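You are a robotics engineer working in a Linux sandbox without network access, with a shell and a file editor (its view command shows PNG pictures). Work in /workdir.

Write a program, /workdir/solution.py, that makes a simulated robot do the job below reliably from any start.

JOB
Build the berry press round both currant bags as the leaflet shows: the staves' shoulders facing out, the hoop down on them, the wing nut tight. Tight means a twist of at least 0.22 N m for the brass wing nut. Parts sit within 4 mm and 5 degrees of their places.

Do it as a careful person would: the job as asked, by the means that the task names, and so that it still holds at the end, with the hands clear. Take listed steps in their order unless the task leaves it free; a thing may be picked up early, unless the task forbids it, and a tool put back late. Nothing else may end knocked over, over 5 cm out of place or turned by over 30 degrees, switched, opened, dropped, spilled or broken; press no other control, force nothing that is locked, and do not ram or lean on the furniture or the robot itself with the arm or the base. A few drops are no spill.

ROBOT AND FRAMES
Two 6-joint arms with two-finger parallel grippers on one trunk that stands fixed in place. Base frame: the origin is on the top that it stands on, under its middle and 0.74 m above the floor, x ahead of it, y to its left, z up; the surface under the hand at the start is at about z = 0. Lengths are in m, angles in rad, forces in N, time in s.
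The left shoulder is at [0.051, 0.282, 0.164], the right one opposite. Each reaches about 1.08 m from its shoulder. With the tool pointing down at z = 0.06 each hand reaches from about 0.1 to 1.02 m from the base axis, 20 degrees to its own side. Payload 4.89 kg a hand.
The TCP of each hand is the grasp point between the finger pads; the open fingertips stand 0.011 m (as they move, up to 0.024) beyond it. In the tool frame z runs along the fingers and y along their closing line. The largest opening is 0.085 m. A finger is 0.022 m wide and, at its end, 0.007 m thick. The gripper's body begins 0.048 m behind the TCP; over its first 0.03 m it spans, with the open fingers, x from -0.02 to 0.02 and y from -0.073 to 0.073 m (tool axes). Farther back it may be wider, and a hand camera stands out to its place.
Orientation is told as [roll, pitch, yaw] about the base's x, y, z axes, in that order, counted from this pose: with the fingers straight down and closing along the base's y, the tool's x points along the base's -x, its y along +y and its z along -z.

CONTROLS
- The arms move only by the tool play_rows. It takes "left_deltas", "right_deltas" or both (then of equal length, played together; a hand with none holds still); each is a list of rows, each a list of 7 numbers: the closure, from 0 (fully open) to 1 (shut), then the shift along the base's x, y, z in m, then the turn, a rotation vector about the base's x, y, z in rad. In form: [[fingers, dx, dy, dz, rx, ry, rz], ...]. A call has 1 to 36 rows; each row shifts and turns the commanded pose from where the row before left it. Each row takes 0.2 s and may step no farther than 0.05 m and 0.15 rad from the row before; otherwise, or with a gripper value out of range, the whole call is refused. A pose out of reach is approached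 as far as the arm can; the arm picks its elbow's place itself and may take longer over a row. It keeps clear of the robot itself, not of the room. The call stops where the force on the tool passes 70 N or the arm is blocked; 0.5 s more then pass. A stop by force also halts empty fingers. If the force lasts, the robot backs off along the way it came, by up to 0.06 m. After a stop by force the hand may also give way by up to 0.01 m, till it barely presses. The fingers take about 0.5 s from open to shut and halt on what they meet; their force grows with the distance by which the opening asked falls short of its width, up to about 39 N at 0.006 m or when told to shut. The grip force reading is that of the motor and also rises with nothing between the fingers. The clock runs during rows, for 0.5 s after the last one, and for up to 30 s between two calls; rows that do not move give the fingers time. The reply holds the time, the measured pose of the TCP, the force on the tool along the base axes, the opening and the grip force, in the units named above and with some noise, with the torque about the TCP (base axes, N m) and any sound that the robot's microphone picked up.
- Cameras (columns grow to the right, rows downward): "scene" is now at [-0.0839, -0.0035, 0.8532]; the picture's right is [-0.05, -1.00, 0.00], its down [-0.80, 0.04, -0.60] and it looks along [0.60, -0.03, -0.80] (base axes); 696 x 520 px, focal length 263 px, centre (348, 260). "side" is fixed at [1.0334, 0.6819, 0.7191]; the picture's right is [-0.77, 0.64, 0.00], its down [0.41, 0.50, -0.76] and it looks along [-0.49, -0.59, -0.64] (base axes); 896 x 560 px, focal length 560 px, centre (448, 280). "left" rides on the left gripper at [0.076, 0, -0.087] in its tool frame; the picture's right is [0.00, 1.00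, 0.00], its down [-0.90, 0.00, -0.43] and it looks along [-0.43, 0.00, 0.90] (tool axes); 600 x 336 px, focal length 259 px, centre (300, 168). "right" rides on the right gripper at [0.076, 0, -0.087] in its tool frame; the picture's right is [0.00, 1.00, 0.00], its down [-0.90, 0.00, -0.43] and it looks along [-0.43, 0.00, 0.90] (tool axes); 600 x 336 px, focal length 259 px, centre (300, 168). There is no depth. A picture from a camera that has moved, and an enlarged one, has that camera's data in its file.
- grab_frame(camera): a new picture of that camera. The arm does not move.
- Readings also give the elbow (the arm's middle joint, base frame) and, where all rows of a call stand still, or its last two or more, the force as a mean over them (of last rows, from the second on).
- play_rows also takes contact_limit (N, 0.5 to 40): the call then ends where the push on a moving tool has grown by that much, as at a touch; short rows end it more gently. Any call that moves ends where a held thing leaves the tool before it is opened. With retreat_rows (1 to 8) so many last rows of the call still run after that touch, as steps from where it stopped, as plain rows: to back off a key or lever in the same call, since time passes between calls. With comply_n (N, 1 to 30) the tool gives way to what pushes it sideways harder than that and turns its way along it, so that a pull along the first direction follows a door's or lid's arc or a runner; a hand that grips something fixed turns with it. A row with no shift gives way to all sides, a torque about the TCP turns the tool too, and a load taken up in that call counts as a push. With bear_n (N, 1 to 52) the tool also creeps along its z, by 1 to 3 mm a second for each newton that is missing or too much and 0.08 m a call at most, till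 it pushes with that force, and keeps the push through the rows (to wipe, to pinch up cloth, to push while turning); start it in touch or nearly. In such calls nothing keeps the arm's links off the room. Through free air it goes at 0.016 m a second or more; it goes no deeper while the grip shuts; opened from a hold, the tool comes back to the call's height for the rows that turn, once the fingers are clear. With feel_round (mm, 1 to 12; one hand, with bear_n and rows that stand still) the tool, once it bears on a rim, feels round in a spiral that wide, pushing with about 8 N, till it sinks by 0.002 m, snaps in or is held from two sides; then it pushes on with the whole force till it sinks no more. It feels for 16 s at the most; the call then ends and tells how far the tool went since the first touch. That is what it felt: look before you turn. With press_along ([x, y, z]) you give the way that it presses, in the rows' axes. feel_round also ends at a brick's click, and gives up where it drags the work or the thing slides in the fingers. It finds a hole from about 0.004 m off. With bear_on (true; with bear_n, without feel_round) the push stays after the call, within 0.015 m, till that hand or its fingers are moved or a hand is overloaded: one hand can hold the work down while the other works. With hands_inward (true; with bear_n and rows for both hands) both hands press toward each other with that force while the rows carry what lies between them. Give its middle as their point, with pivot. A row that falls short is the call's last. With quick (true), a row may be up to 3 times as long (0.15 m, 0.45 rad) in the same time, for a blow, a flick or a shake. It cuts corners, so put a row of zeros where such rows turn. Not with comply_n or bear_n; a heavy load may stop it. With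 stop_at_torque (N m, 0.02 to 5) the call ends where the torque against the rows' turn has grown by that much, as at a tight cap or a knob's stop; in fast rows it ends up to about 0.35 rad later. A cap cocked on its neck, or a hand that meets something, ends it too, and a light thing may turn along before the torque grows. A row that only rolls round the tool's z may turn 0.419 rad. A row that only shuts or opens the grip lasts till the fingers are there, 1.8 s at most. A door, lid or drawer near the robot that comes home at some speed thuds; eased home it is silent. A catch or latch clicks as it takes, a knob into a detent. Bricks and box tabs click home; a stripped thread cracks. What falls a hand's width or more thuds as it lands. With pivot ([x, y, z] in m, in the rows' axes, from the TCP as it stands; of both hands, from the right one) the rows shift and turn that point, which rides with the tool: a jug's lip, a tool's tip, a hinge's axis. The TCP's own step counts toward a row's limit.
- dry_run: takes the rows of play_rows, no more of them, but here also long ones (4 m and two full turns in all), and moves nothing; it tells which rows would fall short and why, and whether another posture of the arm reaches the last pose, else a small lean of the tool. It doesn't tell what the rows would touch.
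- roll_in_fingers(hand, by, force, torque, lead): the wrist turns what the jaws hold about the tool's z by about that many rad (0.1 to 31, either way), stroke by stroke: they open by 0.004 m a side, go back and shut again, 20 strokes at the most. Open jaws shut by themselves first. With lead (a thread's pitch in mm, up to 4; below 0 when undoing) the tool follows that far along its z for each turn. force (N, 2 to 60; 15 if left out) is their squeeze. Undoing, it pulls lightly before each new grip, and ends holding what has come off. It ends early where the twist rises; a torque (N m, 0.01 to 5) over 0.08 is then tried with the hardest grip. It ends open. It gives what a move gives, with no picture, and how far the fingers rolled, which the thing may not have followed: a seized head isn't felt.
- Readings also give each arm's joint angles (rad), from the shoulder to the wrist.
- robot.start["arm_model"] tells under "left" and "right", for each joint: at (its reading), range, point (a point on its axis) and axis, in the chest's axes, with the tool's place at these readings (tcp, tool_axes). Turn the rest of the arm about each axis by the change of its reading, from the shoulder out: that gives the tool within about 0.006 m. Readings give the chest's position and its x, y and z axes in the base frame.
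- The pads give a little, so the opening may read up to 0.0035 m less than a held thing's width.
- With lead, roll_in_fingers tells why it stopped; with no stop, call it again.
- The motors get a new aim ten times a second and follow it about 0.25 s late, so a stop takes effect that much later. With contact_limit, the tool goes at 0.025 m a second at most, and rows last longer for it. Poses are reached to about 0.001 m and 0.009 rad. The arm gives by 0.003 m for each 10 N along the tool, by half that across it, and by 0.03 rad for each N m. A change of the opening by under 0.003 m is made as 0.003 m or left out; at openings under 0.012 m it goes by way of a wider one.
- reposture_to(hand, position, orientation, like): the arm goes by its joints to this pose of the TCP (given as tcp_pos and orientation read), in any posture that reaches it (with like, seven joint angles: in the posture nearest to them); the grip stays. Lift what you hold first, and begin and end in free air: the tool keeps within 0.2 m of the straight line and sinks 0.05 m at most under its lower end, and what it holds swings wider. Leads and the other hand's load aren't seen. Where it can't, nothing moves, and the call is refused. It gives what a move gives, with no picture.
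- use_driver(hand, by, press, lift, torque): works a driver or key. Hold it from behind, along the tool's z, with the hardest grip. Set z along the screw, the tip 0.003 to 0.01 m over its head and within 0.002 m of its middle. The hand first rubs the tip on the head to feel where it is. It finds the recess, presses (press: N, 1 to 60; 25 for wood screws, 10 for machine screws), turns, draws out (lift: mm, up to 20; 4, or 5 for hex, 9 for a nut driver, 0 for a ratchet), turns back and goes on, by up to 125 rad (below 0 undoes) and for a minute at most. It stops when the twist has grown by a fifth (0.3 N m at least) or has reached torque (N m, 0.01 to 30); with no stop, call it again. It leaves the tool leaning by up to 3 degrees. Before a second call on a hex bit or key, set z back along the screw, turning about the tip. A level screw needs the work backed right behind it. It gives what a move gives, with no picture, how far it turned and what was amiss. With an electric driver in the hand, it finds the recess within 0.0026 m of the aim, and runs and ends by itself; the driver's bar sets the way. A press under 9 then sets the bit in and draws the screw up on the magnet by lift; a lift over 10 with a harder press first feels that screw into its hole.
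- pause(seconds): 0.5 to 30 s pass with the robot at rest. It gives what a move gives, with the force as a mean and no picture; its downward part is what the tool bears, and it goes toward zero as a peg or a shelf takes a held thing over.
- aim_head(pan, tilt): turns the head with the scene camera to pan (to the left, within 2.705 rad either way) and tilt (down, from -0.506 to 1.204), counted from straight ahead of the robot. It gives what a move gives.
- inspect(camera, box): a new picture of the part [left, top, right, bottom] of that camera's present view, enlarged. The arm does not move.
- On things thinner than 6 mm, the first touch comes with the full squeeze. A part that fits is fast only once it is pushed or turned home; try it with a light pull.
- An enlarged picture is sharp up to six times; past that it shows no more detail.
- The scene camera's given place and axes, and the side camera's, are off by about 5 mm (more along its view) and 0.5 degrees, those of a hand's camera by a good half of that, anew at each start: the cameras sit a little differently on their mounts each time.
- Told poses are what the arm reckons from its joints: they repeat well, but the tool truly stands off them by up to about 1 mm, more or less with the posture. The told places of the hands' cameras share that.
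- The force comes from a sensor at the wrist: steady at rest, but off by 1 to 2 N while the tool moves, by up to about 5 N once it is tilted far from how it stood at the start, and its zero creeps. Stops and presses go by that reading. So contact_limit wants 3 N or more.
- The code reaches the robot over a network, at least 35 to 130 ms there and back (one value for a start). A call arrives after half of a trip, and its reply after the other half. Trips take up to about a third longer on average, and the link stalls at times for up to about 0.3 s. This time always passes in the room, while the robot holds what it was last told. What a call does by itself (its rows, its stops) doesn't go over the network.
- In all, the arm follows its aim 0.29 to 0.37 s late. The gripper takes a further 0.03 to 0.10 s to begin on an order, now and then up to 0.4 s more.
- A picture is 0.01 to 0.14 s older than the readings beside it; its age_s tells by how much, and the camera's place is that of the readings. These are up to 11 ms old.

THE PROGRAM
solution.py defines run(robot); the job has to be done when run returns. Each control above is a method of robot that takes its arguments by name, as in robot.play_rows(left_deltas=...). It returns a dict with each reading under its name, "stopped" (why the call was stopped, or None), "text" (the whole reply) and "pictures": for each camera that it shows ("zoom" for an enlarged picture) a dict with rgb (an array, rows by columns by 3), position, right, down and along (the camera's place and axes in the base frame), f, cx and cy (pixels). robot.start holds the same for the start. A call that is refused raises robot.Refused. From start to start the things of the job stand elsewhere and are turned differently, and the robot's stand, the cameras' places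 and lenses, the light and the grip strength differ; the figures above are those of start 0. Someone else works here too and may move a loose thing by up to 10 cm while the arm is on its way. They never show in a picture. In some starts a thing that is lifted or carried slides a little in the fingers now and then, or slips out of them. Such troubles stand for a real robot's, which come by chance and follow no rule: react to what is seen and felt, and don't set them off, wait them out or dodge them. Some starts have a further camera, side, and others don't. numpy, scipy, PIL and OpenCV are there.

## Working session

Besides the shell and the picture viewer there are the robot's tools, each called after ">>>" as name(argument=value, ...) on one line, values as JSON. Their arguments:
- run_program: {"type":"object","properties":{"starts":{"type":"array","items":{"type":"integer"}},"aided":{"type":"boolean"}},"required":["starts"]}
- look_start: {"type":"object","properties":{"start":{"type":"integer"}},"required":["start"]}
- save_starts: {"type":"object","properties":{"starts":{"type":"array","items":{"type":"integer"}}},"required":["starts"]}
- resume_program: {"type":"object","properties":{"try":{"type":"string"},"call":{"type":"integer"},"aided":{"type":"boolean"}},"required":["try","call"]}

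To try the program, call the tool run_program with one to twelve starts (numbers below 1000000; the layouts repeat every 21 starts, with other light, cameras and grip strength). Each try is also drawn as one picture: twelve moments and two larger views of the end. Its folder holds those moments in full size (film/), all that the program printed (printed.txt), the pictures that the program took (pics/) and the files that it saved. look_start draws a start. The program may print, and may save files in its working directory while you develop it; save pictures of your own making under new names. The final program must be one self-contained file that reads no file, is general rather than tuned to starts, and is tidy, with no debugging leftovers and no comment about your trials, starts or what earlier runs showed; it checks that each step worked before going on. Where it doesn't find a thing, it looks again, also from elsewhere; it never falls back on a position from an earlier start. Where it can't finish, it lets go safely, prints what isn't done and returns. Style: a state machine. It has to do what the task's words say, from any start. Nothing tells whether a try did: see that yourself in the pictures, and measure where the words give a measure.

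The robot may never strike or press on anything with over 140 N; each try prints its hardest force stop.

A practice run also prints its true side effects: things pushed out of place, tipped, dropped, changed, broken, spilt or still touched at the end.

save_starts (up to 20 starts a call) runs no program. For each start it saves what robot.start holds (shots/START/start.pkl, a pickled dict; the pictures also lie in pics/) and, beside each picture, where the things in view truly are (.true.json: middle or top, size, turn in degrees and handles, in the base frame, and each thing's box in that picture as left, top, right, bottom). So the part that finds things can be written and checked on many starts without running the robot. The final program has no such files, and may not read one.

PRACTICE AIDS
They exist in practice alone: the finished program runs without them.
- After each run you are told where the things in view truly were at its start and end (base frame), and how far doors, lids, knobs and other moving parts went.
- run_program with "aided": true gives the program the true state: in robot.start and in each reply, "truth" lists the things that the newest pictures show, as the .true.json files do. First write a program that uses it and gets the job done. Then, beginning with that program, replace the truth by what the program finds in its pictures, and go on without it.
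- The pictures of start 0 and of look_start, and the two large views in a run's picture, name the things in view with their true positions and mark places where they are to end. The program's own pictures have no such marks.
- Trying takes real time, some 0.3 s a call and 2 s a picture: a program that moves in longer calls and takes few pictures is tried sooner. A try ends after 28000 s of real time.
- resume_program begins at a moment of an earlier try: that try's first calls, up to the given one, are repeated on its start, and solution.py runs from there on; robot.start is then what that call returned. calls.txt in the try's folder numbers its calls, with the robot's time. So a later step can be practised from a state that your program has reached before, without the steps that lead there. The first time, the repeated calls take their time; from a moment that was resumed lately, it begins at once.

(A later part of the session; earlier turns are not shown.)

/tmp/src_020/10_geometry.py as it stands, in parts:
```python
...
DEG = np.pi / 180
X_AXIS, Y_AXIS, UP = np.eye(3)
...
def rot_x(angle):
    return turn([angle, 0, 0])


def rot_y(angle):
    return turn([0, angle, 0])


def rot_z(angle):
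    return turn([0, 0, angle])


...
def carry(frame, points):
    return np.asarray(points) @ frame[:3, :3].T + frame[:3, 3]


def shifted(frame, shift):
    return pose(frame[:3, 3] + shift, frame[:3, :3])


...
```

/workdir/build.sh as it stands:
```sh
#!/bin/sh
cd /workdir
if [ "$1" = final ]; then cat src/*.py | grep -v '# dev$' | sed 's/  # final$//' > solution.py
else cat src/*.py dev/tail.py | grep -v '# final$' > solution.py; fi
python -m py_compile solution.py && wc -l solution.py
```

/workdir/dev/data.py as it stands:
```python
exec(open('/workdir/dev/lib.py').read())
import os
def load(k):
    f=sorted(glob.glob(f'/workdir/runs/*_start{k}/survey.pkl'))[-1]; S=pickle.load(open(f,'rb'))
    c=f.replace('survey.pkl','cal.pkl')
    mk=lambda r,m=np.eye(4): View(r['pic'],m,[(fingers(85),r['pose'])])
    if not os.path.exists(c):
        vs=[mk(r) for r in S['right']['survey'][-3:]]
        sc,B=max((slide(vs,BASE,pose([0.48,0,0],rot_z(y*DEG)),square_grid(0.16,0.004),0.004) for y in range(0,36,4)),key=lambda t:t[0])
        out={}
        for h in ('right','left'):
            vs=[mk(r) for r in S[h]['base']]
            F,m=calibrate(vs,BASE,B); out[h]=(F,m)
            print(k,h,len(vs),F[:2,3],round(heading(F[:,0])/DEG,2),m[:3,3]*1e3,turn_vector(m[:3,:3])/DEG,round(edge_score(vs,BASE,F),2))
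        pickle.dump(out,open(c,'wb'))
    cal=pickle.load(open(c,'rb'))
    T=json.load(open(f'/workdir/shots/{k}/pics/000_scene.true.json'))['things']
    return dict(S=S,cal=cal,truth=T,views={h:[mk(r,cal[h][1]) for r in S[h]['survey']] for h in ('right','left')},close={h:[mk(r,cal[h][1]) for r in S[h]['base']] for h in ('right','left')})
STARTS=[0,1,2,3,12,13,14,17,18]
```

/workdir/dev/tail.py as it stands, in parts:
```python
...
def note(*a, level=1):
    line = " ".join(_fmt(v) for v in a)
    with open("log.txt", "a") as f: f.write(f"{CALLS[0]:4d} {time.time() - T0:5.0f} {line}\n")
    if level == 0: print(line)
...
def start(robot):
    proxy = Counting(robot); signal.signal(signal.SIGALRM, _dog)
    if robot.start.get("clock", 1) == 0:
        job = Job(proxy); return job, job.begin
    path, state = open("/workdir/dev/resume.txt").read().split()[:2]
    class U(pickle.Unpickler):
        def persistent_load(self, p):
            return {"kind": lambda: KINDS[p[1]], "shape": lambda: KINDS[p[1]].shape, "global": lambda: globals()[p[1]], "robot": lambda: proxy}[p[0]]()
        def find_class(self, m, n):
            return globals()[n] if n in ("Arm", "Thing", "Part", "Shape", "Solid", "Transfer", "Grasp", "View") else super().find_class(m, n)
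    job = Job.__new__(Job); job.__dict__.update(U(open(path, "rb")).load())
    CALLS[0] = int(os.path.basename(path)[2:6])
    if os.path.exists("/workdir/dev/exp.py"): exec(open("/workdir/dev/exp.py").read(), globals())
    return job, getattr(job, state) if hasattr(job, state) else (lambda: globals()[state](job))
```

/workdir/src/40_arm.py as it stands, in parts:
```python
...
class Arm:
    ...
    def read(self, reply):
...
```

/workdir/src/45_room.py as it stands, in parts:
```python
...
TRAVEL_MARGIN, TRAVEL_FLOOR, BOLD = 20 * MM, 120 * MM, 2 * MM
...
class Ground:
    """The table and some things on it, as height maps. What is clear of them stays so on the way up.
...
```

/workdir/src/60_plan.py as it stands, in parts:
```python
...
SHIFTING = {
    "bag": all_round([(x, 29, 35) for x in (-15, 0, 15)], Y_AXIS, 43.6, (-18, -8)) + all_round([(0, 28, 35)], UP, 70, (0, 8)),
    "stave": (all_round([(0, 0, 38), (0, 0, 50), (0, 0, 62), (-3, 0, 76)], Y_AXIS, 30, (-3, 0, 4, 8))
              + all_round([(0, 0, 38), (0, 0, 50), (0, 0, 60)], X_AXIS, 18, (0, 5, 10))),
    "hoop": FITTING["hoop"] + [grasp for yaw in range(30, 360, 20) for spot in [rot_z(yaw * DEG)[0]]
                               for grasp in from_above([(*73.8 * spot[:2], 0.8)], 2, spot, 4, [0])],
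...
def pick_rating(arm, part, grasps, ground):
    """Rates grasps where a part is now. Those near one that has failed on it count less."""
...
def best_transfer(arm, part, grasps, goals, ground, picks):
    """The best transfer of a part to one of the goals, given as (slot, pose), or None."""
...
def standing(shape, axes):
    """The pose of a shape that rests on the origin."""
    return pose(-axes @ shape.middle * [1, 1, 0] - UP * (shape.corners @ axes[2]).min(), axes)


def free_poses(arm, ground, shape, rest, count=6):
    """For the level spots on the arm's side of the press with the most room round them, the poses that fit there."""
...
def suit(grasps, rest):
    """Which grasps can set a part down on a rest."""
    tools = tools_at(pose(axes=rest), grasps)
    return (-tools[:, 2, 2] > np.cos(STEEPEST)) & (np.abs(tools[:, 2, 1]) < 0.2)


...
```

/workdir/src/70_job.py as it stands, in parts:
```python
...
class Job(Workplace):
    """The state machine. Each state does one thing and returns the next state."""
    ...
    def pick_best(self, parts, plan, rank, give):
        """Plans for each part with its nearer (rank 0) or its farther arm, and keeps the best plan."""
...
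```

```bash
cd /workdir && cat src/65_place.py src/40_arm.py
```

```text
# ---------------------------------------------------------------- the workplace

SOCKET_TURNS = np.array([pose(axes=rot_z(k * 36 * DEG)) for k in range(10)])
PLACES = {
    "bag": [pose([0, 0, 30 * MM], axes) for axes in (UPRIGHT, HALF_TURN)],
    "stave": list(SOCKET_TURNS @ pose([67 * MM, 0, 30 * MM])),
    "hoop": [pose([0, 0, 105 * MM])],
    "board": [pose([0, 0, 100 * MM], axes) for axes in (UPRIGHT, HALF_TURN)],
    "block": [pose([x * MM, 0, 128 * MM], rot_z(np.pi / 2)) for x in (-25, 25)],
    "plate": [pose([0, 0, 152 * MM])],
    "nut": [pose([0, 0, 170 * MM])]}

UNSEEN = Thing(Shape([box(300, 750, -700, 700, 0, 200)], spacing=200, skin=30), np.eye(4))
SURVEY = [(0.44, 0.56, 0.42), (0.30, 0.33, 0.32), (0.44, 0.30, 0.30), (0.57, 0.33, 0.32), (0.44, 0.04, 0.18)]
ELSEWHERE = [(0, 0, 0, 0.54), (0.04, -0.05, -0.05, 0.5), (0.02, 0.05, 0.04, 0.42), (0.06, -0.1, 0, 0.5)]
ROUND_BASE = [(0, 0, 0), (-0.13, 0, 0), (0, 0.14, -1.5), (0.12, 0, -2.4), (0, -0.11, 1.4), (0.08, 0.1, 0)]
SETTLED = np.array([20 * MM, 20 * MM, 0.3 * MM, 0.1 * DEG, 0.1 * DEG, 20 * DEG])


class Setback(Exception):
    """A step did not go as planned. The job frees the hand, looks round and carries on from what it sees."""


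class Stuck(Exception):
    """The job cannot go on."""


def follow_part(views, part, others, reach=5 * MM, give=LOOSE):
    """Fits a part near where it was. Gives the score and the pose. A stave is turned round if that fits clearly better."""
    def fitted(guess, doubt=0.0):
        frame = fit(views, part.shape, guess, others, reaches=(2.5, 1.5, 1, 1), give=give)
        return edge_score(views, part.shape, frame, others) - doubt, frame

    others = neighbours(part, others)
    slid = slide(views, part.shape, part.frame, square_grid(reach, 1.25 * MM), 0.8 * MM, others)[1]
    best = max(fitted(part.frame), fitted(slid), key=first)
    return max([best, *(fitted(guess, 0.06) for guess in look_alikes(part.shape, best[1]))], key=first)


def along_rib(views, frame):
    """Of the ten turns at which the base's sockets fit, the one at which its rib and its spout fit too."""
    return max(frame @ SOCKET_TURNS, key=lambda option: slide(views, RIB_AND_SPOUT, option, square_grid(2 * MM, MM), MM)[0])


class Workplace:
    """What is known of the table, and the ways to look at it and to move over it."""

    def __init__(self, robot):
        self.robot = robot
        self.left, self.right = Arm(robot, "left"), Arm(robot, "right")
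        self.left.other, self.right.other = self.right, self.left
        self.behind = Thing(BEHIND, np.eye(4))
        self.leaflet = self.base = self.cloth = None
        self.mats, self.loose, self.built = {}, [], {}
        self.arm, self.part, self.held = self.right, None, None
        self.rounds = 0

    # ------------------------------------------------------------ what is known

    def parts(self):
        return [*self.loose, *self.built.values()]

    def missing(self, name):
        return KINDS[name].count - sum(part.kind.name == name for part in self.parts())

    def things(self, but=None):
        things = [self.behind, self.leaflet, self.base, self.cloth, *self.mats.values(), *self.parts()]
        return [thing for thing in things if thing is not None and thing is not but] + [UNSEEN] * (len(self.mats) < 2)

    def ground(self, give=0.0):
        return Ground(self.things(but=self.part if self.held is not None else None), give)

    def move_base(self, frame):
        frame = pose([*frame[:2, 3], 0], rot_z(heading(frame[:, 0])))
        for part in self.built.values():
            part.frame = frame @ inverse(self.base.frame) @ part.frame
        self.base.frame = frame

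    def forget(self, part):
        self.loose = [other for other in self.loose if other is not part]

    def open_slots(self, name):
        return [slot for slot in range(len(PLACES[name])) if (name, slot) not in self.built]

    def misfit(self, part, slot):
        """How far a part is from a place: distance and angle."""
        place = self.base.frame @ PLACES[part.kind.name][slot]
        angle = min(apart(part.frame, place @ pose(axes=twin))[1] for twin in part.kind.twins)
        return np.linalg.norm(part.middle - carry(place, part.shape.middle)), angle

    # ------------------------------------------------------------ moving about

    def points(self, arm):
        load = [carry(self.held, self.part.shape.skin)] if self.held is not None and arm is self.arm else []
        return np.vstack([hand_points(arm.width), *load])

    def try_to_go(self, arm, end, give=0.0):
        frames = route(arm, self.ground(give), arm.pose, end, self.points(arm))
        if frames is None:
            note("no route", arm.name, end[:3, 3])  # dev
            return False
        stopped = arm.follow(frames)
        if stopped or apart(arm.pose, end)[0] > 8 * MM:
            raise Setback(f"the {arm.name} arm did not arrive: {stopped}")
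        return True

    def go(self, arm, *ends):
        """Goes to the first of the poses to which there is a way."""
        for end in ends:
            there = np.dot(apart(arm.pose, end), (1, 0.2)) < 3 * MM
            if there or self.try_to_go(arm, end) or self.try_to_go(arm, end, BOLD):
                return
        raise Setback(f"there is no way for the {arm.name} arm")

    def raised(self, arm, tool, least=0.0):
        """The pose over `tool` from which the hand and its load can travel."""
        return shifted(tool, UP * max(least, self.ground().depth(carry(tool, self.points(arm)), TRAVEL_MARGIN)))

    def clear_away(self, arm):
        """Makes way for an arm: the other one goes to its parking place."""
        if apart(arm.other.pose, arm.other.parking)[0] > 0.01:
            self.go(arm.other, arm.other.parking, arm.other.waiting)

    def stand_by(self):
        for arm in (self.arm, self.arm.other):
            self.go(arm, arm.waiting)

    # ------------------------------------------------------------ the leaflet

    def find_leaflet(self):
        """Finds the leaflet's stand in the head's picture. It keeps its known place while the arms hide it."""
        view = View(self.robot.grab_frame(camera="scene")["pictures"]["scene"])
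        shifts = square_grid(0.17, 5 * MM)
        slid = sorted((slide([view], LEAFLET, pose([0.27, 0, 0], rot_z(angle * DEG)), shifts, 4 * MM)
                       for angle in range(-20, 21, 2)), key=first, reverse=True)
        fits = [fit([view], LEAFLET, frame, reaches=(8, 5, 3, 3), give=FLAT) for _, frame in slid[:4]]
        if self.leaflet is None or slid[0][0] > FOUND:
            self.leaflet = Thing(LEAFLET, max(fits, key=lambda frame: edge_score([view], LEAFLET, frame)), soft=0)
        note("leaflet", slid[0][0], self.leaflet.frame[:2, 3], heading(self.leaflet.frame[:, 0]) / DEG)  # dev

    def leaflet_grips(self, shift):
        """The arms and their poses on the leaflet's top edge that serve for a shift, the freest first."""
        frame, behind, options = self.leaflet.frame, Ground([self.behind]), []
        down = unit(frame[:3, :3] @ [143, 0, -267.5])
        for arm, along, lean in itertools.product((self.left, self.right), np.arange(0, 0.191, 0.01), range(-30, 31, 10)):
            closing = arm.side * unit(np.cross(down, frame[:3, 1]))
            approach = np.cos(lean * DEG) * down - arm.side * np.sin(lean * DEG) * frame[:3, 1]
            grip = pose(carry(frame, [-0.144, arm.side * along, 0.267]) + 5 * MM * down,
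                        np.column_stack([np.cross(closing, approach), closing, approach]))
            tools = np.array([shifted(grip, share * shift - back * down) for share in (0, 1) for back in (0, 0.05)])
            if arm.side * (2 * frame[1, 3] + shift[1]) <= 0.02 and arm_room(arm, tools, behind, arm.other.pose).min() > 0:
                room = (behind.distance(posture(arm.side, tools)[1]) - BALLS).min()
                options.append((room - abs(lean) * 0.1 * MM, arm, grip, tools[1]))
        return [option[1:] for option in sorted(options, key=first, reverse=True)[:20]]

    def drag_leaflet(self, shift):
        """Takes the leaflet's stand by its top edge and shifts it. Tells whether an arm had a way to do so."""
        self.stand_by()
        for arm, grip, backed in self.leaflet_grips(shift):
            if self.try_to_go(arm, backed):
                self.arm = arm
                arm.set_width(0.05)
                arm.move(grip, 0.08, contact_limit=8)
                arm.set_width(0)
                arm.move(shifted(arm.pose, shift), 0.05, contact_limit=15)
                self.leaflet.frame = shifted(self.leaflet.frame, (arm.pose - grip)[:3, 3] * [1, 1, 0])
                arm.set_width(0.04)
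                arm.move(shifted(arm.pose, (backed - grip)[:3, 3]), 0.1)
                self.go(arm, arm.waiting)
                return True
        return False

    def slide_leaflet(self, goal):
        """Slides the leaflet's stand to a place, in stages where no grip serves for the whole way."""
        for _ in range(5):
            shift = goal - self.leaflet.frame[:3, 3]
            if np.linalg.norm(shift) < 12 * MM or not any(self.drag_leaflet(share * shift) for share in (1, 0.5, 0.25)):
                break
            self.find_leaflet()

    # ------------------------------------------------------------ looking round

    def survey_views(self, arm):
        """Views of an arm's side of the table, from other places in each round."""
        self.clear_away(arm)
        views = []
        for x, y, aim in SURVEY:
            *shift, ahead = ELSEWHERE[self.rounds % len(ELSEWHERE)]
            eye = (np.array([x, y, 0.5]) + shift) * [1, arm.side, 1]
            if self.try_to_go(arm, looking(eye, [ahead, arm.side * aim, 0])):
                if arm.width < 0.08:
                    arm.set_width(WIDEST)
                views.append(arm.wide_view())
        if len(views) < 2:
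            raise Setback(f"the {arm.name} arm cannot look round")
        return views

    def basket(self):
        """The base with the staves that stand in it."""
        return Group([(BASE, np.eye(4)), *((STAVE, PLACES[name][slot]) for name, slot in self.built if name == "stave")])

    def refit_base(self, views, reach=5 * MM):
        """Fits the base near where it was. Tells whether it is there."""
        score, frame = follow_part(views, Thing(self.basket(), self.base.frame), self.parts(), reach, SETTLED)
        note("  base", score, (frame - self.base.frame)[:3, 3] / MM, wrap(heading(frame[:, 0]) - heading(self.base.frame[:, 0])) / DEG)  # dev
        if score > STILL_THERE:
            self.move_base(frame)
        return score > STILL_THERE

    def find_base(self, views):
        if self.base is not None and self.refit_base(views[-3:], 10 * MM):
            return
        score, frame = locate(views[-3:], self.basket(), pose([0.48, 0, 0]), 0.2, range(0, 360 if self.built else 36, 6))
        note("base", score, frame[:2, 3], heading(frame[:, 0]) / DEG)  # dev
        if score < 0.25:
            raise Setback("the press's base is not in sight")
        if self.built:
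            self.move_base(min(frame @ SOCKET_TURNS, key=lambda frame: apart(frame, self.base.frame)[1]))
        else:
            self.base = Thing(BASE, along_rib(views, frame))

    def calibrate_camera(self, arm, views):
        """Finds how the camera sits on its mount, from views all round the base."""
        middle = self.base.frame[:3, 3] + 0.06 * UP
        close = [arm.view((125, 70, 475, 266)) for x, y, swing in ROUND_BASE
                 if self.try_to_go(arm, looking(middle + [x, arm.side * y, 0.33], middle, arm.side * swing))]
        frame, mount = calibrate(close + views[-3:], BASE, self.base.frame)
        note("mount", arm.name, len(close), mount[:3, 3] / MM, turn_vector(mount[:3, :3]) / DEG, edge_score(close, BASE, frame), frame[:2, 3], heading(frame[:, 0]) / DEG)  # dev
        if edge_score(close, BASE, frame) < 0.6:
            self.base = None
            raise Setback("the press's base does not look as it should")
        self.move_base(frame if self.built else along_rib(close, frame))
        arm.mount = mount
        for view in views:
            view.camera = view.told @ mount

    def audit(self, views):
        """Counts the parts of the latest step as loose if the views don't show them in their places."""
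        latest = next((name for name in reversed(KINDS) if len(self.open_slots(name)) < KINDS[name].count), None)
        for (name, slot), part in list(self.built.items()):
            if name == latest and name != "nut":
                score, frame = follow_part(views, part, self.parts(), 2.5 * MM, SETTLED)
                note("  audit", name, slot, score, apart(frame, part.frame)[1] / DEG)  # dev
                if score < 0.3 or apart(frame, part.frame)[1] > 90 * DEG:
                    part.frame = frame
                    self.loose.append(self.built.pop((name, slot)))

    def take_stock(self, arm, views):
        """Finds the mat, the loose parts and the cloth on an arm's side of the table."""
        usual = ("bag", "stave", "plate") if arm is self.right else ("nut", "hoop", "board", "block")
        names = KINDS if len(self.mats) == 2 else usual
        shape = TRAY if arm is self.left else RACK
        self.mats[arm.name] = Thing(shape, locate(views, shape, pose([0.51, 0.31 * arm.side, 0]), 0.16, range(-14, 15, 2))[1])
        for part in [part for part in self.loose if part.middle[1] * arm.side > -0.05]:
            score, part.frame = follow_part(views, part, self.parts())
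            note("  again", part.kind.name, score, level=2)  # dev
            if score < STILL_THERE:
                self.forget(part)
        low, high = sorted((0.74 * arm.side, -0.14 * arm.side))
        search = Search(views, [0.16, low, -8 * MM], [0.72, high, 0.22 if self.built else 0.12])
        for wide, name in itertools.product((False, True), names):
            if self.missing(name):
                self.loose += search.find(KINDS[name], self.missing(name), self.things(), wide)
        if arm is self.right:
            self.cloth = search.cloth(self.things(but=self.cloth))
        note("stock", arm.name, "missing", {name: self.missing(name) for name in KINDS if self.missing(name)})  # dev
        show("stock", views[len(views) // 2], [self.base, self.mats[arm.name], *self.parts(), *filter(None, [self.cloth])])  # dev


# ---------------------------------------------------------------- the arms

DOWN = np.diag([-1.0, 1.0, -1.0])
ROLL_LIMIT, LEEWAY = 2.92, 0.06
UNKNOWN_MOUNT = np.eye(4)
PICTURE = np.array([600, 336])
BALLS = np.array([0.065, 0.068] + [0.057] * 11 + [0.055] * 8 + [0.065] * 4 + [0.06, 0.1, 0.075])
UPPER_ARM, LINKS = slice(0, 13), slice(0, -3)


def wrist_of(side, tcp, along):
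    """The wrist's place from the shoulder, the axes of the arm's plane, and the line of zero roll."""
    wrist = tcp - 0.242 * along - [0.06, 0.42 * side, 0.164]
    swing = np.arctan2(wrist[..., 1], wrist[..., 0])
    swing = swing + side * np.arcsin(np.minimum(0.134 / np.linalg.norm(wrist[..., :2], axis=-1), 1))
    out = np.stack([np.cos(swing), np.sin(swing), 0 * swing], -1)
    across = np.cross(UP, out)
    return wrist, out, across, unit(np.cross(along, across))


def roll_of(side, frames):
    along, back = frames[..., :3, 2], -frames[..., :3, 0]
    zero = wrist_of(side, frames[..., :3, 3], along)[3]
    return np.arctan2((np.cross(zero, along) * back).sum(-1), (zero * back).sum(-1))


def rolled(side, tcp, along, roll):
    zero = wrist_of(side, tcp, along)[3]
    x_axis = -np.cos(roll) * zero - np.sin(roll) * np.cross(zero, along)
    return pose(tcp, np.column_stack([x_axis, np.cross(along, x_axis), along]))


def posture(side, frames, leeway=0.0):
    """Whether the arm reaches each of the tool's poses, and the middles of the balls that fill its links.

    Plans stay a little inside the joints' ranges; `leeway` (rad) gives that back for the moves themselves.
    """
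    along = frames[:, :3, 2]
    wrist, out, across, zero = wrist_of(side, frames[:, :3, 3], along)
    knuckle = wrist - 0.1 * zero
    ahead, high = (knuckle * out).sum(1), knuckle[:, 2]
    bend = np.arccos(np.clip((ahead ** 2 + high ** 2 - 0.425 ** 2 - 0.392 ** 2) / (2 * 0.425 * 0.392), -1, 1))
    lean = np.arctan2(ahead, high) - np.arctan2(0.392 * np.sin(bend), 0.425 + 0.392 * np.cos(bend))
    pitch = lean + bend - np.arctan2(-zero[:, 2], (zero * out).sum(1))
    reaches = (bend > 0.4 - leeway) & (bend < 2.757 + leeway / 4) & (np.abs(lean) < 1.5) & (ahead > 0.02)
    reaches &= (np.abs(pitch - 1.55) < 1.85 + leeway) & (np.abs((along * across).sum(1)) < 0.88 + leeway / 2)
    reaches &= np.abs(roll_of(side, frames)) < ROLL_LIMIT + leeway
    elbow = 0.425 * (np.sin(lean)[:, None] * out + np.cos(lean)[:, None] * UP)
    offset = -side * 0.134 * across
    balls = [[0.8 * offset, 1.12 * offset], np.linspace(1.03 * offset, elbow + 1.03 * offset, 12)[1:],
             np.linspace(elbow, knuckle - offset, 8), [knuckle - offset / 2, knuckle, (knuckle + wrist) / 2, wrist],
             [wrist + 0.07 * along, wrist + 0.14 * along, wrist + 0.21 * along]]
    return reaches, np.concatenate(balls).transpose(1, 0, 2) + [0.06, 0.42 * side, 0.164]


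def glide(side, start, end, speed=0.22, spin=0.65):
    """One pose a row from `start` to `end`, eased at both ends. Long turns keep the roll in range."""
    length, angle = apart(start, end)
    rolls = roll_of(side, np.array([start, end]))
    by_roll = angle > 0.5 or abs(rolls[1] - rolls[0]) > np.pi
    if by_roll:
        angle = max(angle, abs(rolls[1] - rolls[0]))
    cruise = max(length / speed, angle / spin) / 0.2
    for slower in 1.1 ** np.arange(25):
        count = int(np.ceil(cruise * slower)) + 2
        pace = np.minimum(np.minimum(np.arange(count), np.arange(count)[::-1]) + 0.8, 2.2)
        poses = []
        for share in np.cumsum(pace) / pace.sum():
            tcp = start[:3, 3] + share * (end[:3, 3] - start[:3, 3])
            if by_roll:
                along = unit(start[:3, 2] + share * (end[:3, 2] - start[:3, 2]))
                poses.append(rolled(side, tcp, along, rolls[0] + share * (rolls[1] - rolls[0])))
            else:
                poses.append(between(start, end, share))
        if all(apart(a, b)[1] < 0.148 for a, b in zip([start, *poses], poses)):
            break
    return poses


def looking(eye, target, swing=0.0):
    """The tool's pose that sets its camera at `eye`, aimed at `target`, with the fingers toward `swing`."""
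    axes = levelling(-UP, unit(np.subtract(target, eye))) @ rot_z(swing) @ rot_y(np.arctan2(-SIGHT[0], SIGHT[2])) @ DOWN
    return pose(eye - axes @ LENS, axes)


class Arm:
    """One arm with its gripper and its camera."""

    def __init__(self, robot, name):
        self.robot, self.name, self.side = robot, name, 1 if name == "left" else -1
        self.closure, self.mount, self.other = 0.0, UNKNOWN_MOUNT, None
        self.parking, self.waiting = pose([0.34, 0.56 * self.side, 0.48], DOWN), pose([0.40, 0.26 * self.side, 0.42], DOWN)
        self.focal = robot.start["pictures"][name]["f"]
        self.read(robot.start)

    def read(self, reply):
        axes = Rotation.from_euler("xyz", reply[self.name + "_orientation"]).as_matrix() @ DOWN
        self.pose = pose(reply[self.name + "_tcp_pos"], axes)
        self.force = np.array(reply[self.name + "_force"])
        self.torque = np.array(reply[self.name + "_wrist_torque"])
        self.width = reply[self.name + "_grip_width"]
        self.squeeze = reply[self.name + "_gripper_force"]
        self.reply = reply

    def follow(self, poses, **options):
        """Plays one row for each pose. Gives the reason if the robot stopped early."""
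        aim = self.pose
        for first_row in range(0, len(poses), 36):
            rows = []
            for goal in poses[first_row:first_row + 36]:
                shift = np.round(goal[:3, 3] - aim[:3, 3], 4)
                spin = np.round(turn_vector(goal[:3, :3] @ aim[:3, :3].T), 4)
                rows.append([self.closure, *shift.tolist(), *spin.tolist()])
                aim = pose(aim[:3, 3] + shift, turn(spin) @ aim[:3, :3])
            if self.play(rows, **options):
                return self.reply["stopped"]
        return None

    def play(self, rows, **options):
        self.read(self.robot.play_rows(**{self.name + "_deltas": rows}, **options))
        note("   ", self.name, len(rows), options, "at", self.pose[:3, 3] / MM, "roll", self.roll, "F", self.force, "T", self.torque, "w", self.width / MM, self.reply["stopped"], level=2)  # dev
        return self.reply["stopped"]

    @property
    def roll(self):
        return roll_of(self.side, self.pose)

    def roll_to(self, roll, step, **options):
        """Turns the tool about its own z, by `step` a row at the most."""
        angle = self.roll - roll
        count = min(int(abs(angle) / step) + 1, 36)
        spin = np.round(self.pose[:3, 2] * np.clip(angle / count, -step, step), 4)
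        return self.play([[self.closure, 0, 0, 0, *spin.tolist()]] * count, **options)

    def move(self, end, speed=0.22, **options):
        return self.follow([*glide(self.side, self.pose, end, speed), end], **options)

    def creep(self, end, step, limit):
        """Moves in short rows till it is there or touches something. Gives the reason if it stopped."""
        length, angle = apart(self.pose, end)
        count = int(max(length / step, angle / (3 * DEG))) + 1
        return self.follow([between(self.pose, end, (k + 1) / count) for k in range(count)], contact_limit=limit)

    def set_width(self, width):
        self.closure = float(np.clip(1 - width / WIDEST, 0, 1))
        return self.follow([self.pose] * 3)

    def hand(self):
        return [(fingers(round(min(self.width, WIDEST) / MM)), self.pose)]

    def picture(self, window=None):
        """The camera's whole picture, or an enlarged window (left, top, right, bottom) of it."""
        if window is None:
            return self.robot.grab_frame(camera=self.name)["pictures"][self.name]
        return self.robot.inspect(camera=self.name, box=[int(v) for v in window])["pictures"]["zoom"]

    def view(self, window=None):
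        return View(self.picture(window), self.mount, self.hand())

    def close_view(self, shape, frame):
        """A view that is enlarged round a posed shape."""
        camera = self.pose @ pose(LENS, np.column_stack([Y_AXIS, np.cross(SIGHT, Y_AXIS), SIGHT])) @ self.mount
        local = carry(inverse(camera) @ frame, shape.corners)
        pixels = np.clip(PICTURE / 2 + self.focal * local[:, :2] / np.maximum(local[:, 2:], 0.02), 0, PICTURE)
        low, high = pixels.min(0), pixels.max(0)
        size = PICTURE / 12 * np.clip(np.ceil(12 * ((high - low + 36) / PICTURE).max()), 4, 12)
        corner = np.clip(np.round((low + high - size) / 2), 0, PICTURE - size)
        return self.view(None if size[0] == PICTURE[0] else [*corner, *(corner + size)])

    def wide_view(self):
        """The part of the picture above the fingers, at more than twice the detail."""
        tiles = [[self.picture((u, v, u + 250, v + 140)) for u in (50, 300)] for v in (0, 140)]
        whole = np.vstack([np.hstack([tile["rgb"] for tile in row]) for row in tiles])
        return View(dict(tiles[0][0], rgb=whole), self.mount, self.hand())
```

```bash
cd /workdir && for s in 22 24 34 40; do echo "== $s"; grep -E "checkpoint" runs/023_start$s/log.txt | awk '{print $1, $4, $5}' | tr '\n' ';'; echo; done; sed -n 1,60p src/50_find.py; cat dev/dropsim.py | head -70
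```

```text
== 22
91 0 ;116 1 ;137 1 ;160 2 ;183 3 ;206 4 ;229 5 ;253 6 ;276 7 ;300 8 ;323 9 ;347 10 ;370 11 ;391 11 ;415 12 ;439 13 ;462 14 ;485 15 ;508 16 ;532 17 ;558 18 ;575 nut 18;633 tight 19;
== 24
116 0 ;140 1 ;214 1 ;238 2 ;241 2 ;247 2 ;270 3 ;293 4 ;299 4 ;322 5 ;345 6 ;368 7 ;374 7 ;398 8 ;401 8 ;424 9 ;427 9 ;450 10 ;471 10 ;492 10 ;515 11 ;549 11 ;552 11 ;573 11 ;594 11 ;618 12 ;642 13 ;666 14 ;689 15 ;713 16 ;738 17 ;763 18 ;780 nut 18;838 tight 19;
== 34
77 0 ;101 1 ;124 2 ;127 2 ;150 3 ;173 4 ;197 5 ;220 6 ;244 7 ;267 8 ;290 9 ;293 9 ;314 9 ;335 9 ;358 10 ;379 10 ;400 10 ;423 11 ;444 11 ;465 11 ;489 12 ;513 13 ;536 14 ;543 14 ;567 15 ;591 16 ;595 16 ;618 17 ;640 17 ;664 18 ;681 nut 18;739 tight 19;
== 40
91 0 ;116 1 ;140 2 ;163 3 ;187 4 ;210 5 ;233 6 ;256 7 ;280 8 ;304 9 ;327 10 ;348 10 ;369 10 ;392 11 ;427 11 ;451 12 ;476 13 ;499 14 ;523 15 ;547 16 ;570 17 ;596 18 ;614 nut 18;672 tight 19;


# ---------------------------------------------------------------- finding the parts

VOXEL = 4 * MM
FOUND, STILL_THERE = 0.5, 0.4


def ramp(value, low, high):
    return np.clip((value - low) / (high - low), 0, 1)


def colours(view):
    """For each material, how much each pixel looks like it. The table's wood is the reference."""
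    logs = cv2.GaussianBlur(np.log(view.rgb.astype(np.float32) + 5), (0, 0), 1.3)
    red, green, blue = logs.transpose(2, 0, 1)
    tones = np.stack([logs.mean(2), red - blue, 2 * green - red - blue])
    spots = view.on_level(np.indices(view.size).T[::4, ::4], 0)
    few = tones[:, ::4, ::4]
    wood = (few[1] > 0.3) & (few[2] > -0.3) & (spots[..., 0] < 0.68) & (np.abs(spots[..., 1]) < 0.66)
    light, warm, green = tones - np.median(few[:, wood | ~wood.any()], axis=1)[:, None, None]
    yellow = green - 0.16 * warm - 0.06 * light
    plain = (wood & (np.abs(yellow[::4, ::4]) < 0.06)).astype(np.float32)
    around, weight = (cv2.GaussianBlur(image, (0, 0), 20) for image in (plain * yellow[::4, ::4], plain))
    yellow -= cv2.resize(np.minimum(around / (weight + 0.05), 0.01), tuple(view.size))
    return {"oak": ramp(yellow, 0.025, 0.06) * ramp(warm, -0.3, -0.15) * ramp(green, 0.3, 0.2),
            "beech": ramp(yellow, 0.04, 0.08) * ramp(warm, -0.55, -0.45) * ramp(green, 0.3, 0.2),
            "walnut": ramp(green + 0.1 * light, -0.06, -0.12) * ramp(green, -0.45, -0.3) * ramp(warm, -0.6, -0.45),
            "muslin": ramp(warm, -0.9, -0.75) * ramp(warm, -0.25, -0.35) * ramp(light, -0.5, -0.1),
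            "iron": ramp(warm, -0.95, -0.8) * ramp(warm, -0.3, -0.45) * ramp(green, 0.03, -0.02) * ramp(light, 0.2, -0.1),
            "brass": ramp(green, 0.15, 0.3) * ramp(warm, -0.4, -0.2)}


def outline(view, items):
    """The pixels that the posed shapes cover."""
    mask = np.zeros(view.rgb.shape[:2], np.uint8)
    for shape, frame in items:
        for solid in shape.solids:
            corners = carry(frame, solid.corners)
            if view.local(corners)[:, 2].min() > 5 * MM:
                cv2.fillConvexPoly(mask, cv2.convexHull(np.round(view.project(corners)).astype(np.int32)), 1)
    return cv2.dilate(mask, np.ones((5, 5), np.uint8)) > 0


class Kind:
    """One kind of part. `rests` are the ways it can lie, the usual ones first; `twins` are turns that leave it the same."""

    def __init__(self, name, shape, colour, count, usual, unusual=(), twins=(), tilts=(), step=10):
        self.name, self.shape, self.colour, self.count = name, shape, colour, count
        self.usual, self.rests, self.twins = list(usual), [*usual, *unusual], [np.eye(3), *twins]
        self.tilts, self.step = tilts, step
        draw = np.random.default_rng(0).uniform
        cloud = draw(shape.corners.min(0) - 10 * MM, shape.corners.max(0) + 10 * MM, (20000, 3))
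        depth = shape.distance(cloud)
        self.inside, self.around = cloud[depth < -0.7 * MM][:90], cloud[(depth > 4 * MM) & (depth < 9 * MM)][:150]

    def attitudes(self, wide):
        leans = [turn(angle * DEG * axis) for angle in (self.tilts if not wide else (15, 30, 45))
                 for axis in layer(circle(1, 8 if wide else 4), 0)]
        return [rot_z(yaw * DEG) @ lean @ rest for rest in (self.rests if wide else self.usual)
import sys; args=sys.argv[1:]; sys.argv=['x']; __name__='t'
exec(open('/workdir/dev/plansim.py').read())
rng=np.random.default_rng(int(args[0]))
def stable(kind):
    sh=kind.shape; cloud=rng.uniform(sh.corners.min(0),sh.corners.max(0),(200000,3)); com=cloud[sh.distance(cloud)<0].mean(0)
    hull=Solid(sh.corners); out=[]
    for pl in hull.planes:
        foot=com-(com@pl[:3]+pl[3])*pl[:3]
        others=hull.planes[np.abs(hull.planes-pl).max(1)>1e-6]
        if (others[:,:3]@foot+others[:,3]).max()<-1e-6:
            on=hull.corners[np.abs(hull.corners@pl[:3]+pl[3])<1e-6]; R=levelling(-pl[:3]) if pl[2]<0.999 else rot_x(np.pi)
            h2=ConvexHull((on@R.T)[:,:2]); edge=-(h2.equations[:,:2]@(R@foot)[:2]+h2.equations[:,2]).max(); h=-(com@pl[:3]+pl[3])
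            out.append((np.arctan2(edge,h),R))
    return [(a,R) for a,R in out if a>7*DEG]
_step=step
def step(job):
    t=time.time(); s=_step(job); tr,p,A=job.transfer,job.part,job.arm; B=A.other
    if tr.onward:
        s=s.replace('>','H'); B.pose=B.parking; A.width=tr.grasp.width
        A.pose=shifted(job.pick@tr.grasp.frame,0.02*UP); job.held=inverse(tr.grasp.frame)
        def go(arm,end):
            r=route(arm,job.ground(),arm.pose,end,job.points(arm)); arm.pose=end; return '+' if r else '!'
        s+=go(A,tr.goal@tr.grasp.frame); B.width=tr.onward.width+.016; s+=go(B,tr.goal@tr.onward.frame@DRAWN_BACK)
        B.pose=tr.goal@tr.onward.frame; A.pose=A.pose@DRAWN_BACK; job.arm=B; job.held=inverse(tr.onward.frame); s+=go(A,A.parking)
        d=set_down(B,p,[tr.onward],IN_HAND,job.things(but=p))
        s+=go(B,job.raised(B,d.goal@tr.onward.frame)) if d else 'NOSPOT'
        if d: p.frame=d.goal
        job.held=None; s+=f"(w{tr.grasp.width/MM:.0f}/{tr.onward.width/MM:.0f} g{min(hand_gap(tr.grasp,tr.onward),.03)/MM:.0f} {time.time()-t:.0f}s)"
    return s
_choose=Job.choose
def choose(self):
    r=_choose(self); self.pick=self.part.frame; return r
Job.choose=choose
for name in args[2:]:
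    kind=KINDS[name]; job=fresh('023',int(args[1]))
    for n in KINDS:
        if n==name: break
        for slot in job.open_slots(n):
            p=next(p for p in job.loose if p.kind.name==n); job.forget(p); p.frame=job.base.frame@PLACES[n][slot]; job.built[n,slot]=p
    for slot in job.open_slots(name)[1:]:
        p=next(p for p in job.loose if p.kind.name==name); job.forget(p); p.frame=job.base.frame@PLACES[name][slot]; job.built[name,slot]=p
    p=next(p for p in job.loose if p.kind.name==name); job.forget(p); loose0=[(q,q.frame) for q in job.loose]; built0=dict(job.built)
    side=-1 if name in('bag','stave','plate') else 1
    seen=[]
    for a,R in stable(kind):
        if R[2,2]>0.99 or any(abs(R[2,2]-s[2])<0.02 and abs(abs(R[2,0])-abs(s[0]))<0.3 and abs(R[2,1]-s[1])<0.5 for s in seen): continue
        seen.append(R[2]); res=[]
        for trial in range(3):
            job.loose=[q for q,f in loose0]; job.built=dict(built0); job.transfers=0; job.leaflet_aside=1
            for q,f in loose0: q.frame=f; q.parked=False
            g=Ground(job.things())
            for _ in range(400):
                f=shifted(standing(kind.shape,rot_z(rng.uniform(0,6.3))@R),[rng.uniform(0.33,0.62),job.base.frame[1,3]+side*rng.uniform(0.1,0.45),0])
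                h=g.heights(carry(f,kind.shape.skin))
                if np.ptp(h)<MM and h.max()<0.01: break
            p=Part(kind,shifted(f,UP*h.max())); job.loose.append(p); out=[]
            try:
                while job.open_slots(name) and len(out)<8: out.append(step(job))
            except Setback as e: out.append('FAIL')
            res.append(f"({f[0,3]:.2f},{f[1,3]:.2f}) "+' '.join(out))
        print(name,'up',R[2].round(2),'stab',round(a/DEG),' | '.join(res),flush=True)
```

```bash
cd /workdir && python - <<'E'
s=open('dev/tail.py').read()
s=s.replace('''    path, state = open("/workdir/dev/resume.txt").read().split()[:2]''','''    here = "_" + os.path.basename(os.getcwd()).split("_")[1] + "/"
    path, state = next(line for line in open("/workdir/dev/resume.txt") if here in line).split()[:2]''')
open('dev/tail.py','w').write(s)
E
cat > dev/resume.txt <<'E'
/workdir/runs/023_start22/ck0439.pkl choose
/workdir/runs/023_start40/ck0476.pkl choose
E
cat > dev/exp.py <<'E'
_choose = Job.choose
TOPPLE = ["board", "plate", "nut"]
def plan_topple(self, arm, part, give):
    grasps, things = SHIFTING[part.kind.name], self.things(but=part)
    picks = pick_rating(arm, part, grasps, Ground(things, give)); ground = Ground(things)
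    for lean in (118, -118, 110, -110):
        rest = rot_y(lean * DEG)
        merit = picks[0] * suit(grasps, rest); merit[np.argsort(-merit)[40:]] = 0
        for goals in free_poses(arm, ground, part.shape, rot_x(np.pi), 3) if merit.any() else ():
            spot = carry(goals[0], part.shape.middle) * [1, 1, 0] + UP * carry(goals[0], part.shape.corners)[:, 2].min()
            goals = [(None, shifted(standing(part.shape, rot_z(y * DEG) @ rest), spot)) for y in range(0, 360, 30)]
            transfer = best_transfer(arm, part, grasps, goals, ground, (merit, picks[1]))
            if transfer: return transfer
def choose(self):
    while TOPPLE:
        parts = [p for p in self.loose if p.kind.name == TOPPLE[0]]
        if self.part is not None and self.part.kind.name == TOPPLE[0] and self.part.parked:
            TOPPLE.pop(0); self.setbacks = 0; continue
        for give, rank in itertools.product((0.0, BOLD), (0, 1)):
            if self.pick_best(parts, lambda *a: plan_topple(self, *a), rank, give):
                note("== TOPPLE", self.part.kind.name, self.arm.name, self.part.middle, self.transfer.goal[:3, 3], level=0)
                return self.approach
        note("cannot topple", TOPPLE.pop(0), level=0)
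    return _choose(self)
Job.choose = choose
E
./build.sh; sed -n 1,40p dev/plansim.py
```

```text
2292 solution.py
exec(open('/workdir/dev/ck.py').read())
exec(open('/workdir/dev/data.py').read().split('\n',1)[1])
import copy
_note=note
def note(*a,level=1): pass
def checkpoint(*a): pass
def fresh(run,k):
    d=glob.glob(f'/workdir/runs/{run}_start{k}')[0]; job=load_ck(sorted(glob.glob(d+'/ck*.pkl'))[0])
    for t in [job.behind,job.leaflet,job.base,*job.mats.values(),*job.loose]: t.soft=1
    for p in job.loose: p.parked=False; p.failed_grasps=[]
    if isinstance(job.cloth,list):
        job.cloth=None
        D=load(k if k!=1 else 18); S=Search(D['views']['right'],[0.2,-0.74,-0.008],[0.72,0.14,0.12]); job.cloth=S.cloth(job.things())
    offset = carry(job.leaflet.frame, [-0.115, 0, 0.215])[1]
    if abs(offset)>0.01: job.leaflet.frame=shifted(job.leaflet.frame,-offset*Y_AXIS)
    return job
def step(job):
    job.choose(); p,tr=job.part,job.transfer
    p.frame=tr.goal; p.parked=tr.slot is None
    if tr.slot is not None:
        p.frame=job.base.frame@PLACES[p.kind.name][tr.slot]; job.forget(p); job.built[p.kind.name,tr.slot]=p
    return f"{p.kind.name[:3]}{'' if tr.slot is None else tr.slot}{job.arm.name[0].upper()}{'' if tr.slot is not None else '>%d'%(tilt_of(tr.goal)/DEG)}:{tr.merit:.1f}"
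if __name__=='__main__':
  for k in map(int,sys.argv[2:]):
    job=fresh(sys.argv[1],k); t=time.time(); out=[]
    try:
        while ('nut',0) not in job.built: out.append(step(job))
    except Exception as e: out.append(repr(e))
    print(k,round(time.time()-t),' '.join(out))
```

>>> resume_program(try="023_start22", call=439)

```text
start 22: the program ran to its end; ended at 2358 s after 829 calls; force stops 0; side effects: none; picture: runs/025_start22/film.png
truly, at the start (base frame, m): red press base middle [0.451, -0.058, 0.099], turned 89.0 degrees; oak press stave middle [0.526, -0.476, 0.056], turned -51.0 degrees; oak press stave middle [0.641, -0.378, 0.056], turned -16.0 degrees; oak press stave middle [0.402, -0.355, 0.056], turned -180.0 degrees; oak press stave middle [0.402, -0.299, 0.056], turned -180.0 degrees; oak press stave middle [0.342, -0.315, 0.048], turned 109.0 degrees; oak press stave middle [0.6, -0.581, 0.009], turned 59.0 degrees; oak press stave middle [0.641, -0.447, 0.056], turned -120.0 degrees; oak press stave middle [0.467, -0.355, 0.056], turned 0.0 degrees; oak press stave middle [0.467, -0.299, 0.056], turned 0.0 degrees; oak press stave middle [0.345, -0.222, 0.048], turned 97.0 degrees; muslin currant bag middle [0.663, -0.198, 0.039], turned -5.0 degrees; half-round press board middle [0.595, 0.391, 0.022], turned -168.0 degrees; dark press block middle [0.467, 0.384, 0.02], turned 87.0 degrees; muslin currant bag middle [0.513, -0.333, 0.043], turned -87.0 degrees; half-round press board middle [0.648, 0.128, 0.021], turned 111.0 degrees
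truly, at the end (base frame, m): red press base middle [0.451, -0.058, 0.099], turned 89.0 degrees; oak press stave middle [0.401, -0.111, 0.078], turned -126.0 degrees; oak press stave middle [0.505, -0.08, 0.078], turned -18.0 degrees; oak press stave middle [0.377, -0.078, 0.078], turned -162.0 degrees; oak press stave middle [0.505, -0.038, 0.078], turned 17.0 degrees; oak press stave middle [0.378, -0.037, 0.078], turned 160.0 degrees; oak press stave middle [0.441, -0.125, 0.078], turned -91.0 degrees; oak press stave middle [0.48, -0.113, 0.078], turned -55.0 degrees; oak press stave middle [0.481, -0.005, 0.078], turned 53.0 degrees; oak press stave middle [0.403, -0.004, 0.078], turned 125.0 degrees; oak press stave middle [0.442, 0.009, 0.078], turned 89.0 degrees; muslin currant bag middle [0.411, -0.06, 0.065], turned 87.0 degrees; half-round press board middle [0.408, -0.058, 0.114], turned 89.0 degrees; dark press block middle [0.442, -0.033, 0.14], turned 89.0 degrees; muslin currant bag middle [0.471, -0.059, 0.065], turned -91.0 degrees; half-round press board middle [0.474, -0.059, 0.114], turned -91.0 degrees
cannot topple board
== TOPPLE plate right [0.656 -0.299 0.016] [0.533 -0.363 0.048]
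!! Setback the fingers did not close on the plate
== TOPPLE plate right [0.655 -0.298 0.015] [0.533 -0.362 0.048]
!! Setback the fingers did not close on the plate
== TOPPLE plate right [0.655 -0.298 0.016] [0.533 -0.362 0.048]
!! Setback the fingers did not close on the plate
== TOPPLE plate right [0.655 -0.298 0.015] [0.533 -0.362 0.048]
!! Setback the fingers did not close on the plate
== TOPPLE plate right [0.655 -0.298 0.016] [0.533 -0.362 0.048]
!! Setback the fingers did not close on the plate
== TOPPLE plate right [0.655 -0.298 0.016] [0.533 -0.362 0.048]
!! Setback the fingers did not close on the plate
== TOPPLE plate right [0.654 -0.297 0.016] [0.533 -0.362 0.048]
!! Setback the fingers did not close on the plate
cannot topple plate
== TOPPLE nut left [0.458 0.207 0.025] [0.532 0.284 0.059]
!! Setback the nut is not where it was
!! Setback the nut does not take the thread
!! Setback the nut is not where it was
!! Setback the nut does not take the thread
!! Setback the nut is not where it was
!! Setback the nut does not take the thread
!! Setback the nut is not where it was
  final hoop 0 0.722 1.15 0.424
  final board 1 0.679 1.59 0.417
  final board 0 0.687 1.07 0.299
  final block 0 0.772 0.671 0.501
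  final block 1 0.623 1.56 0.658
  final plate 0 0.723 0.717 2.6
The press is built and its nut is tight.
```

>>> resume_program(try="023_start40", call=476)

```text
start 40: the program ran to its end; ended at 2481 s after 718 calls; force stops 0; side effects: none; picture: runs/026_start40/film.png
truly, at the start (base frame, m): red press base middle [0.452, 0.036, 0.099], turned 90.0 degrees; oak press stave middle [0.624, -0.328, 0.056], turned -60.0 degrees; oak press stave middle [0.402, -0.311, 0.056], turned 180.0 degrees; oak press stave middle [0.402, -0.255, 0.056], turned -180.0 degrees; oak press stave middle [0.402, -0.199, 0.056], turned -180.0 degrees; oak press stave middle [0.36, -0.223, 0.048], turned -12.0 degrees; oak press stave middle [0.473, -0.45, 0.015], turned -22.0 degrees; oak press stave middle [0.31, -0.347, 0.009], turned 28.0 degrees; oak press stave middle [0.467, -0.255, 0.056], turned 0.0 degrees; oak press stave middle [0.434, -0.146, 0.056], turned 5.0 degrees; oak press stave middle [0.348, -0.121, 0.048], turned 166.0 degrees; muslin currant bag middle [0.527, -0.155, 0.043], turned 70.0 degrees; half-round press board middle [0.608, 0.471, 0.022], turned 179.0 degrees; dark press block middle [0.397, 0.508, 0.02], turned 1.0 degrees; muslin currant bag middle [0.55, -0.325, 0.043], turned -90.0 degrees; half-round press board middle [0.659, 0.259, 0.02], turned -152.0 degrees
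truly, at the end (base frame, m): red press base middle [0.452, 0.036, 0.099], turned 90.0 degrees; oak press stave middle [0.482, -0.018, 0.078], turned -55.0 degrees; oak press stave middle [0.379, 0.015, 0.078], turned -162.0 degrees; oak press stave middle [0.506, 0.016, 0.078], turned -18.0 degrees; oak press stave middle [0.403, 0.09, 0.078], turned 127.0 degrees; oak press stave middle [0.506, 0.057, 0.078], turned 18.0 degrees; oak press stave middle [0.442, -0.031, 0.078], turned -90.0 degrees; oak press stave middle [0.404, -0.018, 0.078], turned -125.0 degrees; oak press stave middle [0.378, 0.057, 0.078], turned 163.0 degrees; oak press stave middle [0.442, 0.103, 0.078], turned 91.0 degrees; oak press stave middle [0.481, 0.091, 0.078], turned 54.0 degrees; muslin currant bag middle [0.471, 0.037, 0.065], turned -90.0 degrees; half-round press board middle [0.409, 0.037, 0.114], turned 90.0 degrees; dark press block middle [0.442, 0.01, 0.14], turned 90.0 degrees; muslin currant bag middle [0.412, 0.036, 0.065], turned 89.0 degrees; half-round press board middle [0.475, 0.036, 0.114], turned -90.0 degrees
cannot topple board
cannot topple plate
== TOPPLE nut left [0.459 0.302 0.024] [0.458 0.295 0.059]
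!! Setback the nut is not where it was
!! Setback the nut does not take the thread
!! Setback the nut is not where it was
!! Setback the nut does not take the thread
!! Setback the nut is not where it was
!! Setback the nut does not take the thread
!! Setback the nut is not where it was
!! Setback the nut does not take the thread
!! Setback the nut is not where it was
!! Setback the nut does not take the thread
!! Setback the nut is not where it was
!! Setback the nut does not take the thread
Not done: fitting the nut, tightening the nut (the nut does not take the thread).
```

```bash
cd /workdir && cat dev/lg.sh; dev/lg.sh 025_start22 439 470 all | cut -c1-220 | head -50; ls runs/025_start22/o* | tr '\n' ' ' | sed 's#runs/025_start22/##g'
```

```text
#!/bin/sh
# usage: lg.sh run from to [all]
f=$(ls -d /workdir/runs/$1*/log.txt | head -1)
if [ -n "$4" ]; then awk -v a=$2 -v b=$3 '$1>=a && $1<=b' $f | cut -c1-230; else grep -v "^ *[0-9]* *[0-9]*     " $f | grep -v checkpoint | awk -v a=$2 -v b=$3 '$1>=a && $1<=b' | cut -c1-190; fi
 439   469 cannot topple board
 439   470 == TOPPLE plate right [0.656 -0.299 0.016] [0.533 -0.363 0.048]
 440   476     left 27 {} at [340.2 559.6 480.2] roll -0.903 F [0.8 -0.3 0.6] T [0.04 0.1 0] w 23.5 None
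 441   476     right 3 {} at [340.7 -559.2 479.6] roll 0.907 F [-0.1 0.4 -0.8] T [-0.07 -0.01 -0.01] w 47.9 None
 442   479     right 25 {} at [713.5 -325.5 115.5] roll -1.16 F [-2.3 0.4 0.2] T [-0.06 -0.17 -0.27] w 47.9 None
 443   480   seen 0.828 newest 0.828 [0.244 -0.672 0.013] 0.231 tilt 16.2 z 0.885
 444   481     right 6 {} at [665.8 -320.4 64.6] roll -1.13 F [-2 0.5 -0.2] T [-0.01 -0.15 -0.24] w 47.9 None
 445   482     right 4 {'contact_limit': 8} at [665.9 -320.3 59.4] roll -1.13 F [-1.9 0.1 -0.4] T [0.03 -0.14 -0.23] w 47.9 None
 446   482   seen 0.794 newest 0.755 [-0.408 0.277 -0.775] 0.44 tilt 16.2 z 0.4
 447   483     right 4 {} at [665.9 -321.1 58.3] roll -1.12 F [-2.4 0 -0.1] T [0 -0.18 -0.3] w 47.9 None
 448   484     right 8 {'contact_limit': 6} at [656.7 -320.4 29.2] roll -1.13 F [-2 0.2 0.3] T [-0.05 -0.15 -0.26] w 47.9 None
 449   485     right 3 {} at [657.0 -320.4 29.2] roll -1.13 F [-1.9 0.7 0.4] T [-0.06 -0.15 -0.26] w 36.1 None
 449   485   gripped 4.1 20.2 [-1.9 0.7 0.4]
 449   485 !! Setback the fingers did not close on the plate
 450   486     right 3 {} at [657.0 -320.4 29.1] roll -1.13 F [-2.1 0.1 0.2] T [-0.03 -0.15 -0.26] w 43.7 None
 451   488     right 8 {'contact_limit': 15} at [657.2 -320.6 69.3] roll -1.13 F [-2.4 0.2 -0.8] T [0.07 -0.17 -0.31] w 43.7 None
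 452   490 leaflet 0.815 [0.292 -0.015] -7.64
 453   492     right 23 {} at [515.6 -487.4 342.0] roll 0.478 F [-0.5 0.4 -0.2] T [-0.06 -0.05 0.04] w 43.7 None
 454   493     right 3 {} at [515.6 -487.4 341.9] roll 0.478 F [0 -0.1 -0.2] T [0.01 0.03 0.02] w 85.1 None
 459   497     right 10 {} at [406.4 -289.5 356.0] roll -0.058 F [0.5 -0.2 -0.3] T [0.02 0.07 0] w 85.1 None
 464   500     right 7 {} at [515.9 -262.0 340.7] roll -0.132 F [0.6 0.1 0] T [-0.03 0.08 0.02] w 85.1 None
 469   504     right 7 {} at [614.3 -289.9 335.0] roll -0.0592 F [0.6 0.1 1] T [-0.03 0 0.05] w 85.1 None
o0446_approach.jpg o0478_stock.jpg o0484_approach.jpg o0516_stock.jpg o0522_approach.jpg o0544_stock.jpg o0550_approach.jpg o0582_stock.jpg o0588_approach.jpg o0620_stock.jpg o0626_approach.jpg o0658_stock.jpg o0664_approach.jpg o0686_stock.jpg o0693_approach.jpg o0699_held.jpg o0708_lost.jpg o0736_stock.jpg o0742_approach.jpg o0748_held.jpg o0749_base.jpg o0758_base.jpg o0759_put.jpg o0765_approach.jpg o0771_held.jpg o0772_base.jpg o0781_base.jpg o0782_put.jpg o0788_approach.jpg o0795_held.jpg o0796_base.jpg o0805_base.jpg o0806_put.jpg o0813_approach.jpg o0820_held.jpg o0821_base.jpg o0830_base.jpg o0831_put.jpg o0838_approach.jpg o0845_held.jpg o0846_base.jpg o0856_base.jpg o0857_put.jpg o0864_approach.jpg o0871_held.jpg o0872_base.jpg o0881_held.jpg o0882_base.jpg o0891_held.jpg o0892_base.jpg o0901_held.jpg o0902_base.jpg o0910_held.jpg o0919_put.jpg o0925_lost.jpg o0953_stock.jpg o0959_approach.jpg o0966_held.jpg o0967_base.jpg o0976_held.jpg o0977_base.jpg o0986_held.jpg o0987_base.jpg o0996_held.jpg o0997_base.jpg o1005_held.jpg o1014_put.jpg o1017_lost.jpg o1045_stock.jpg o1051_approach.jpg o1058_approach.jpg o1065_approach.jpg o1071_held.jpg o1072_base.jpg o1081_held.jpg o1082_base.jpg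 o1091_held.jpg o1092_base.jpg o1101_held.jpg o1102_base.jpg o1110_held.jpg o1119_put.jpg o1122_lost.jpg o1140_stock.jpg o1146_approach.jpg o1152_held.jpg o1156_meet.jpg o1164_held.jpg o1173_put.jpg o1179_approach.jpg o1186_held.jpg o1187_base.jpg o1196_nut.jpg o1204_nut.jpg o1212_nut.jpg o1220_nut.jpg o1228_nut.jpg o1236_nut.jpg o1244_nut.jpg o1256_final.jpg 
```

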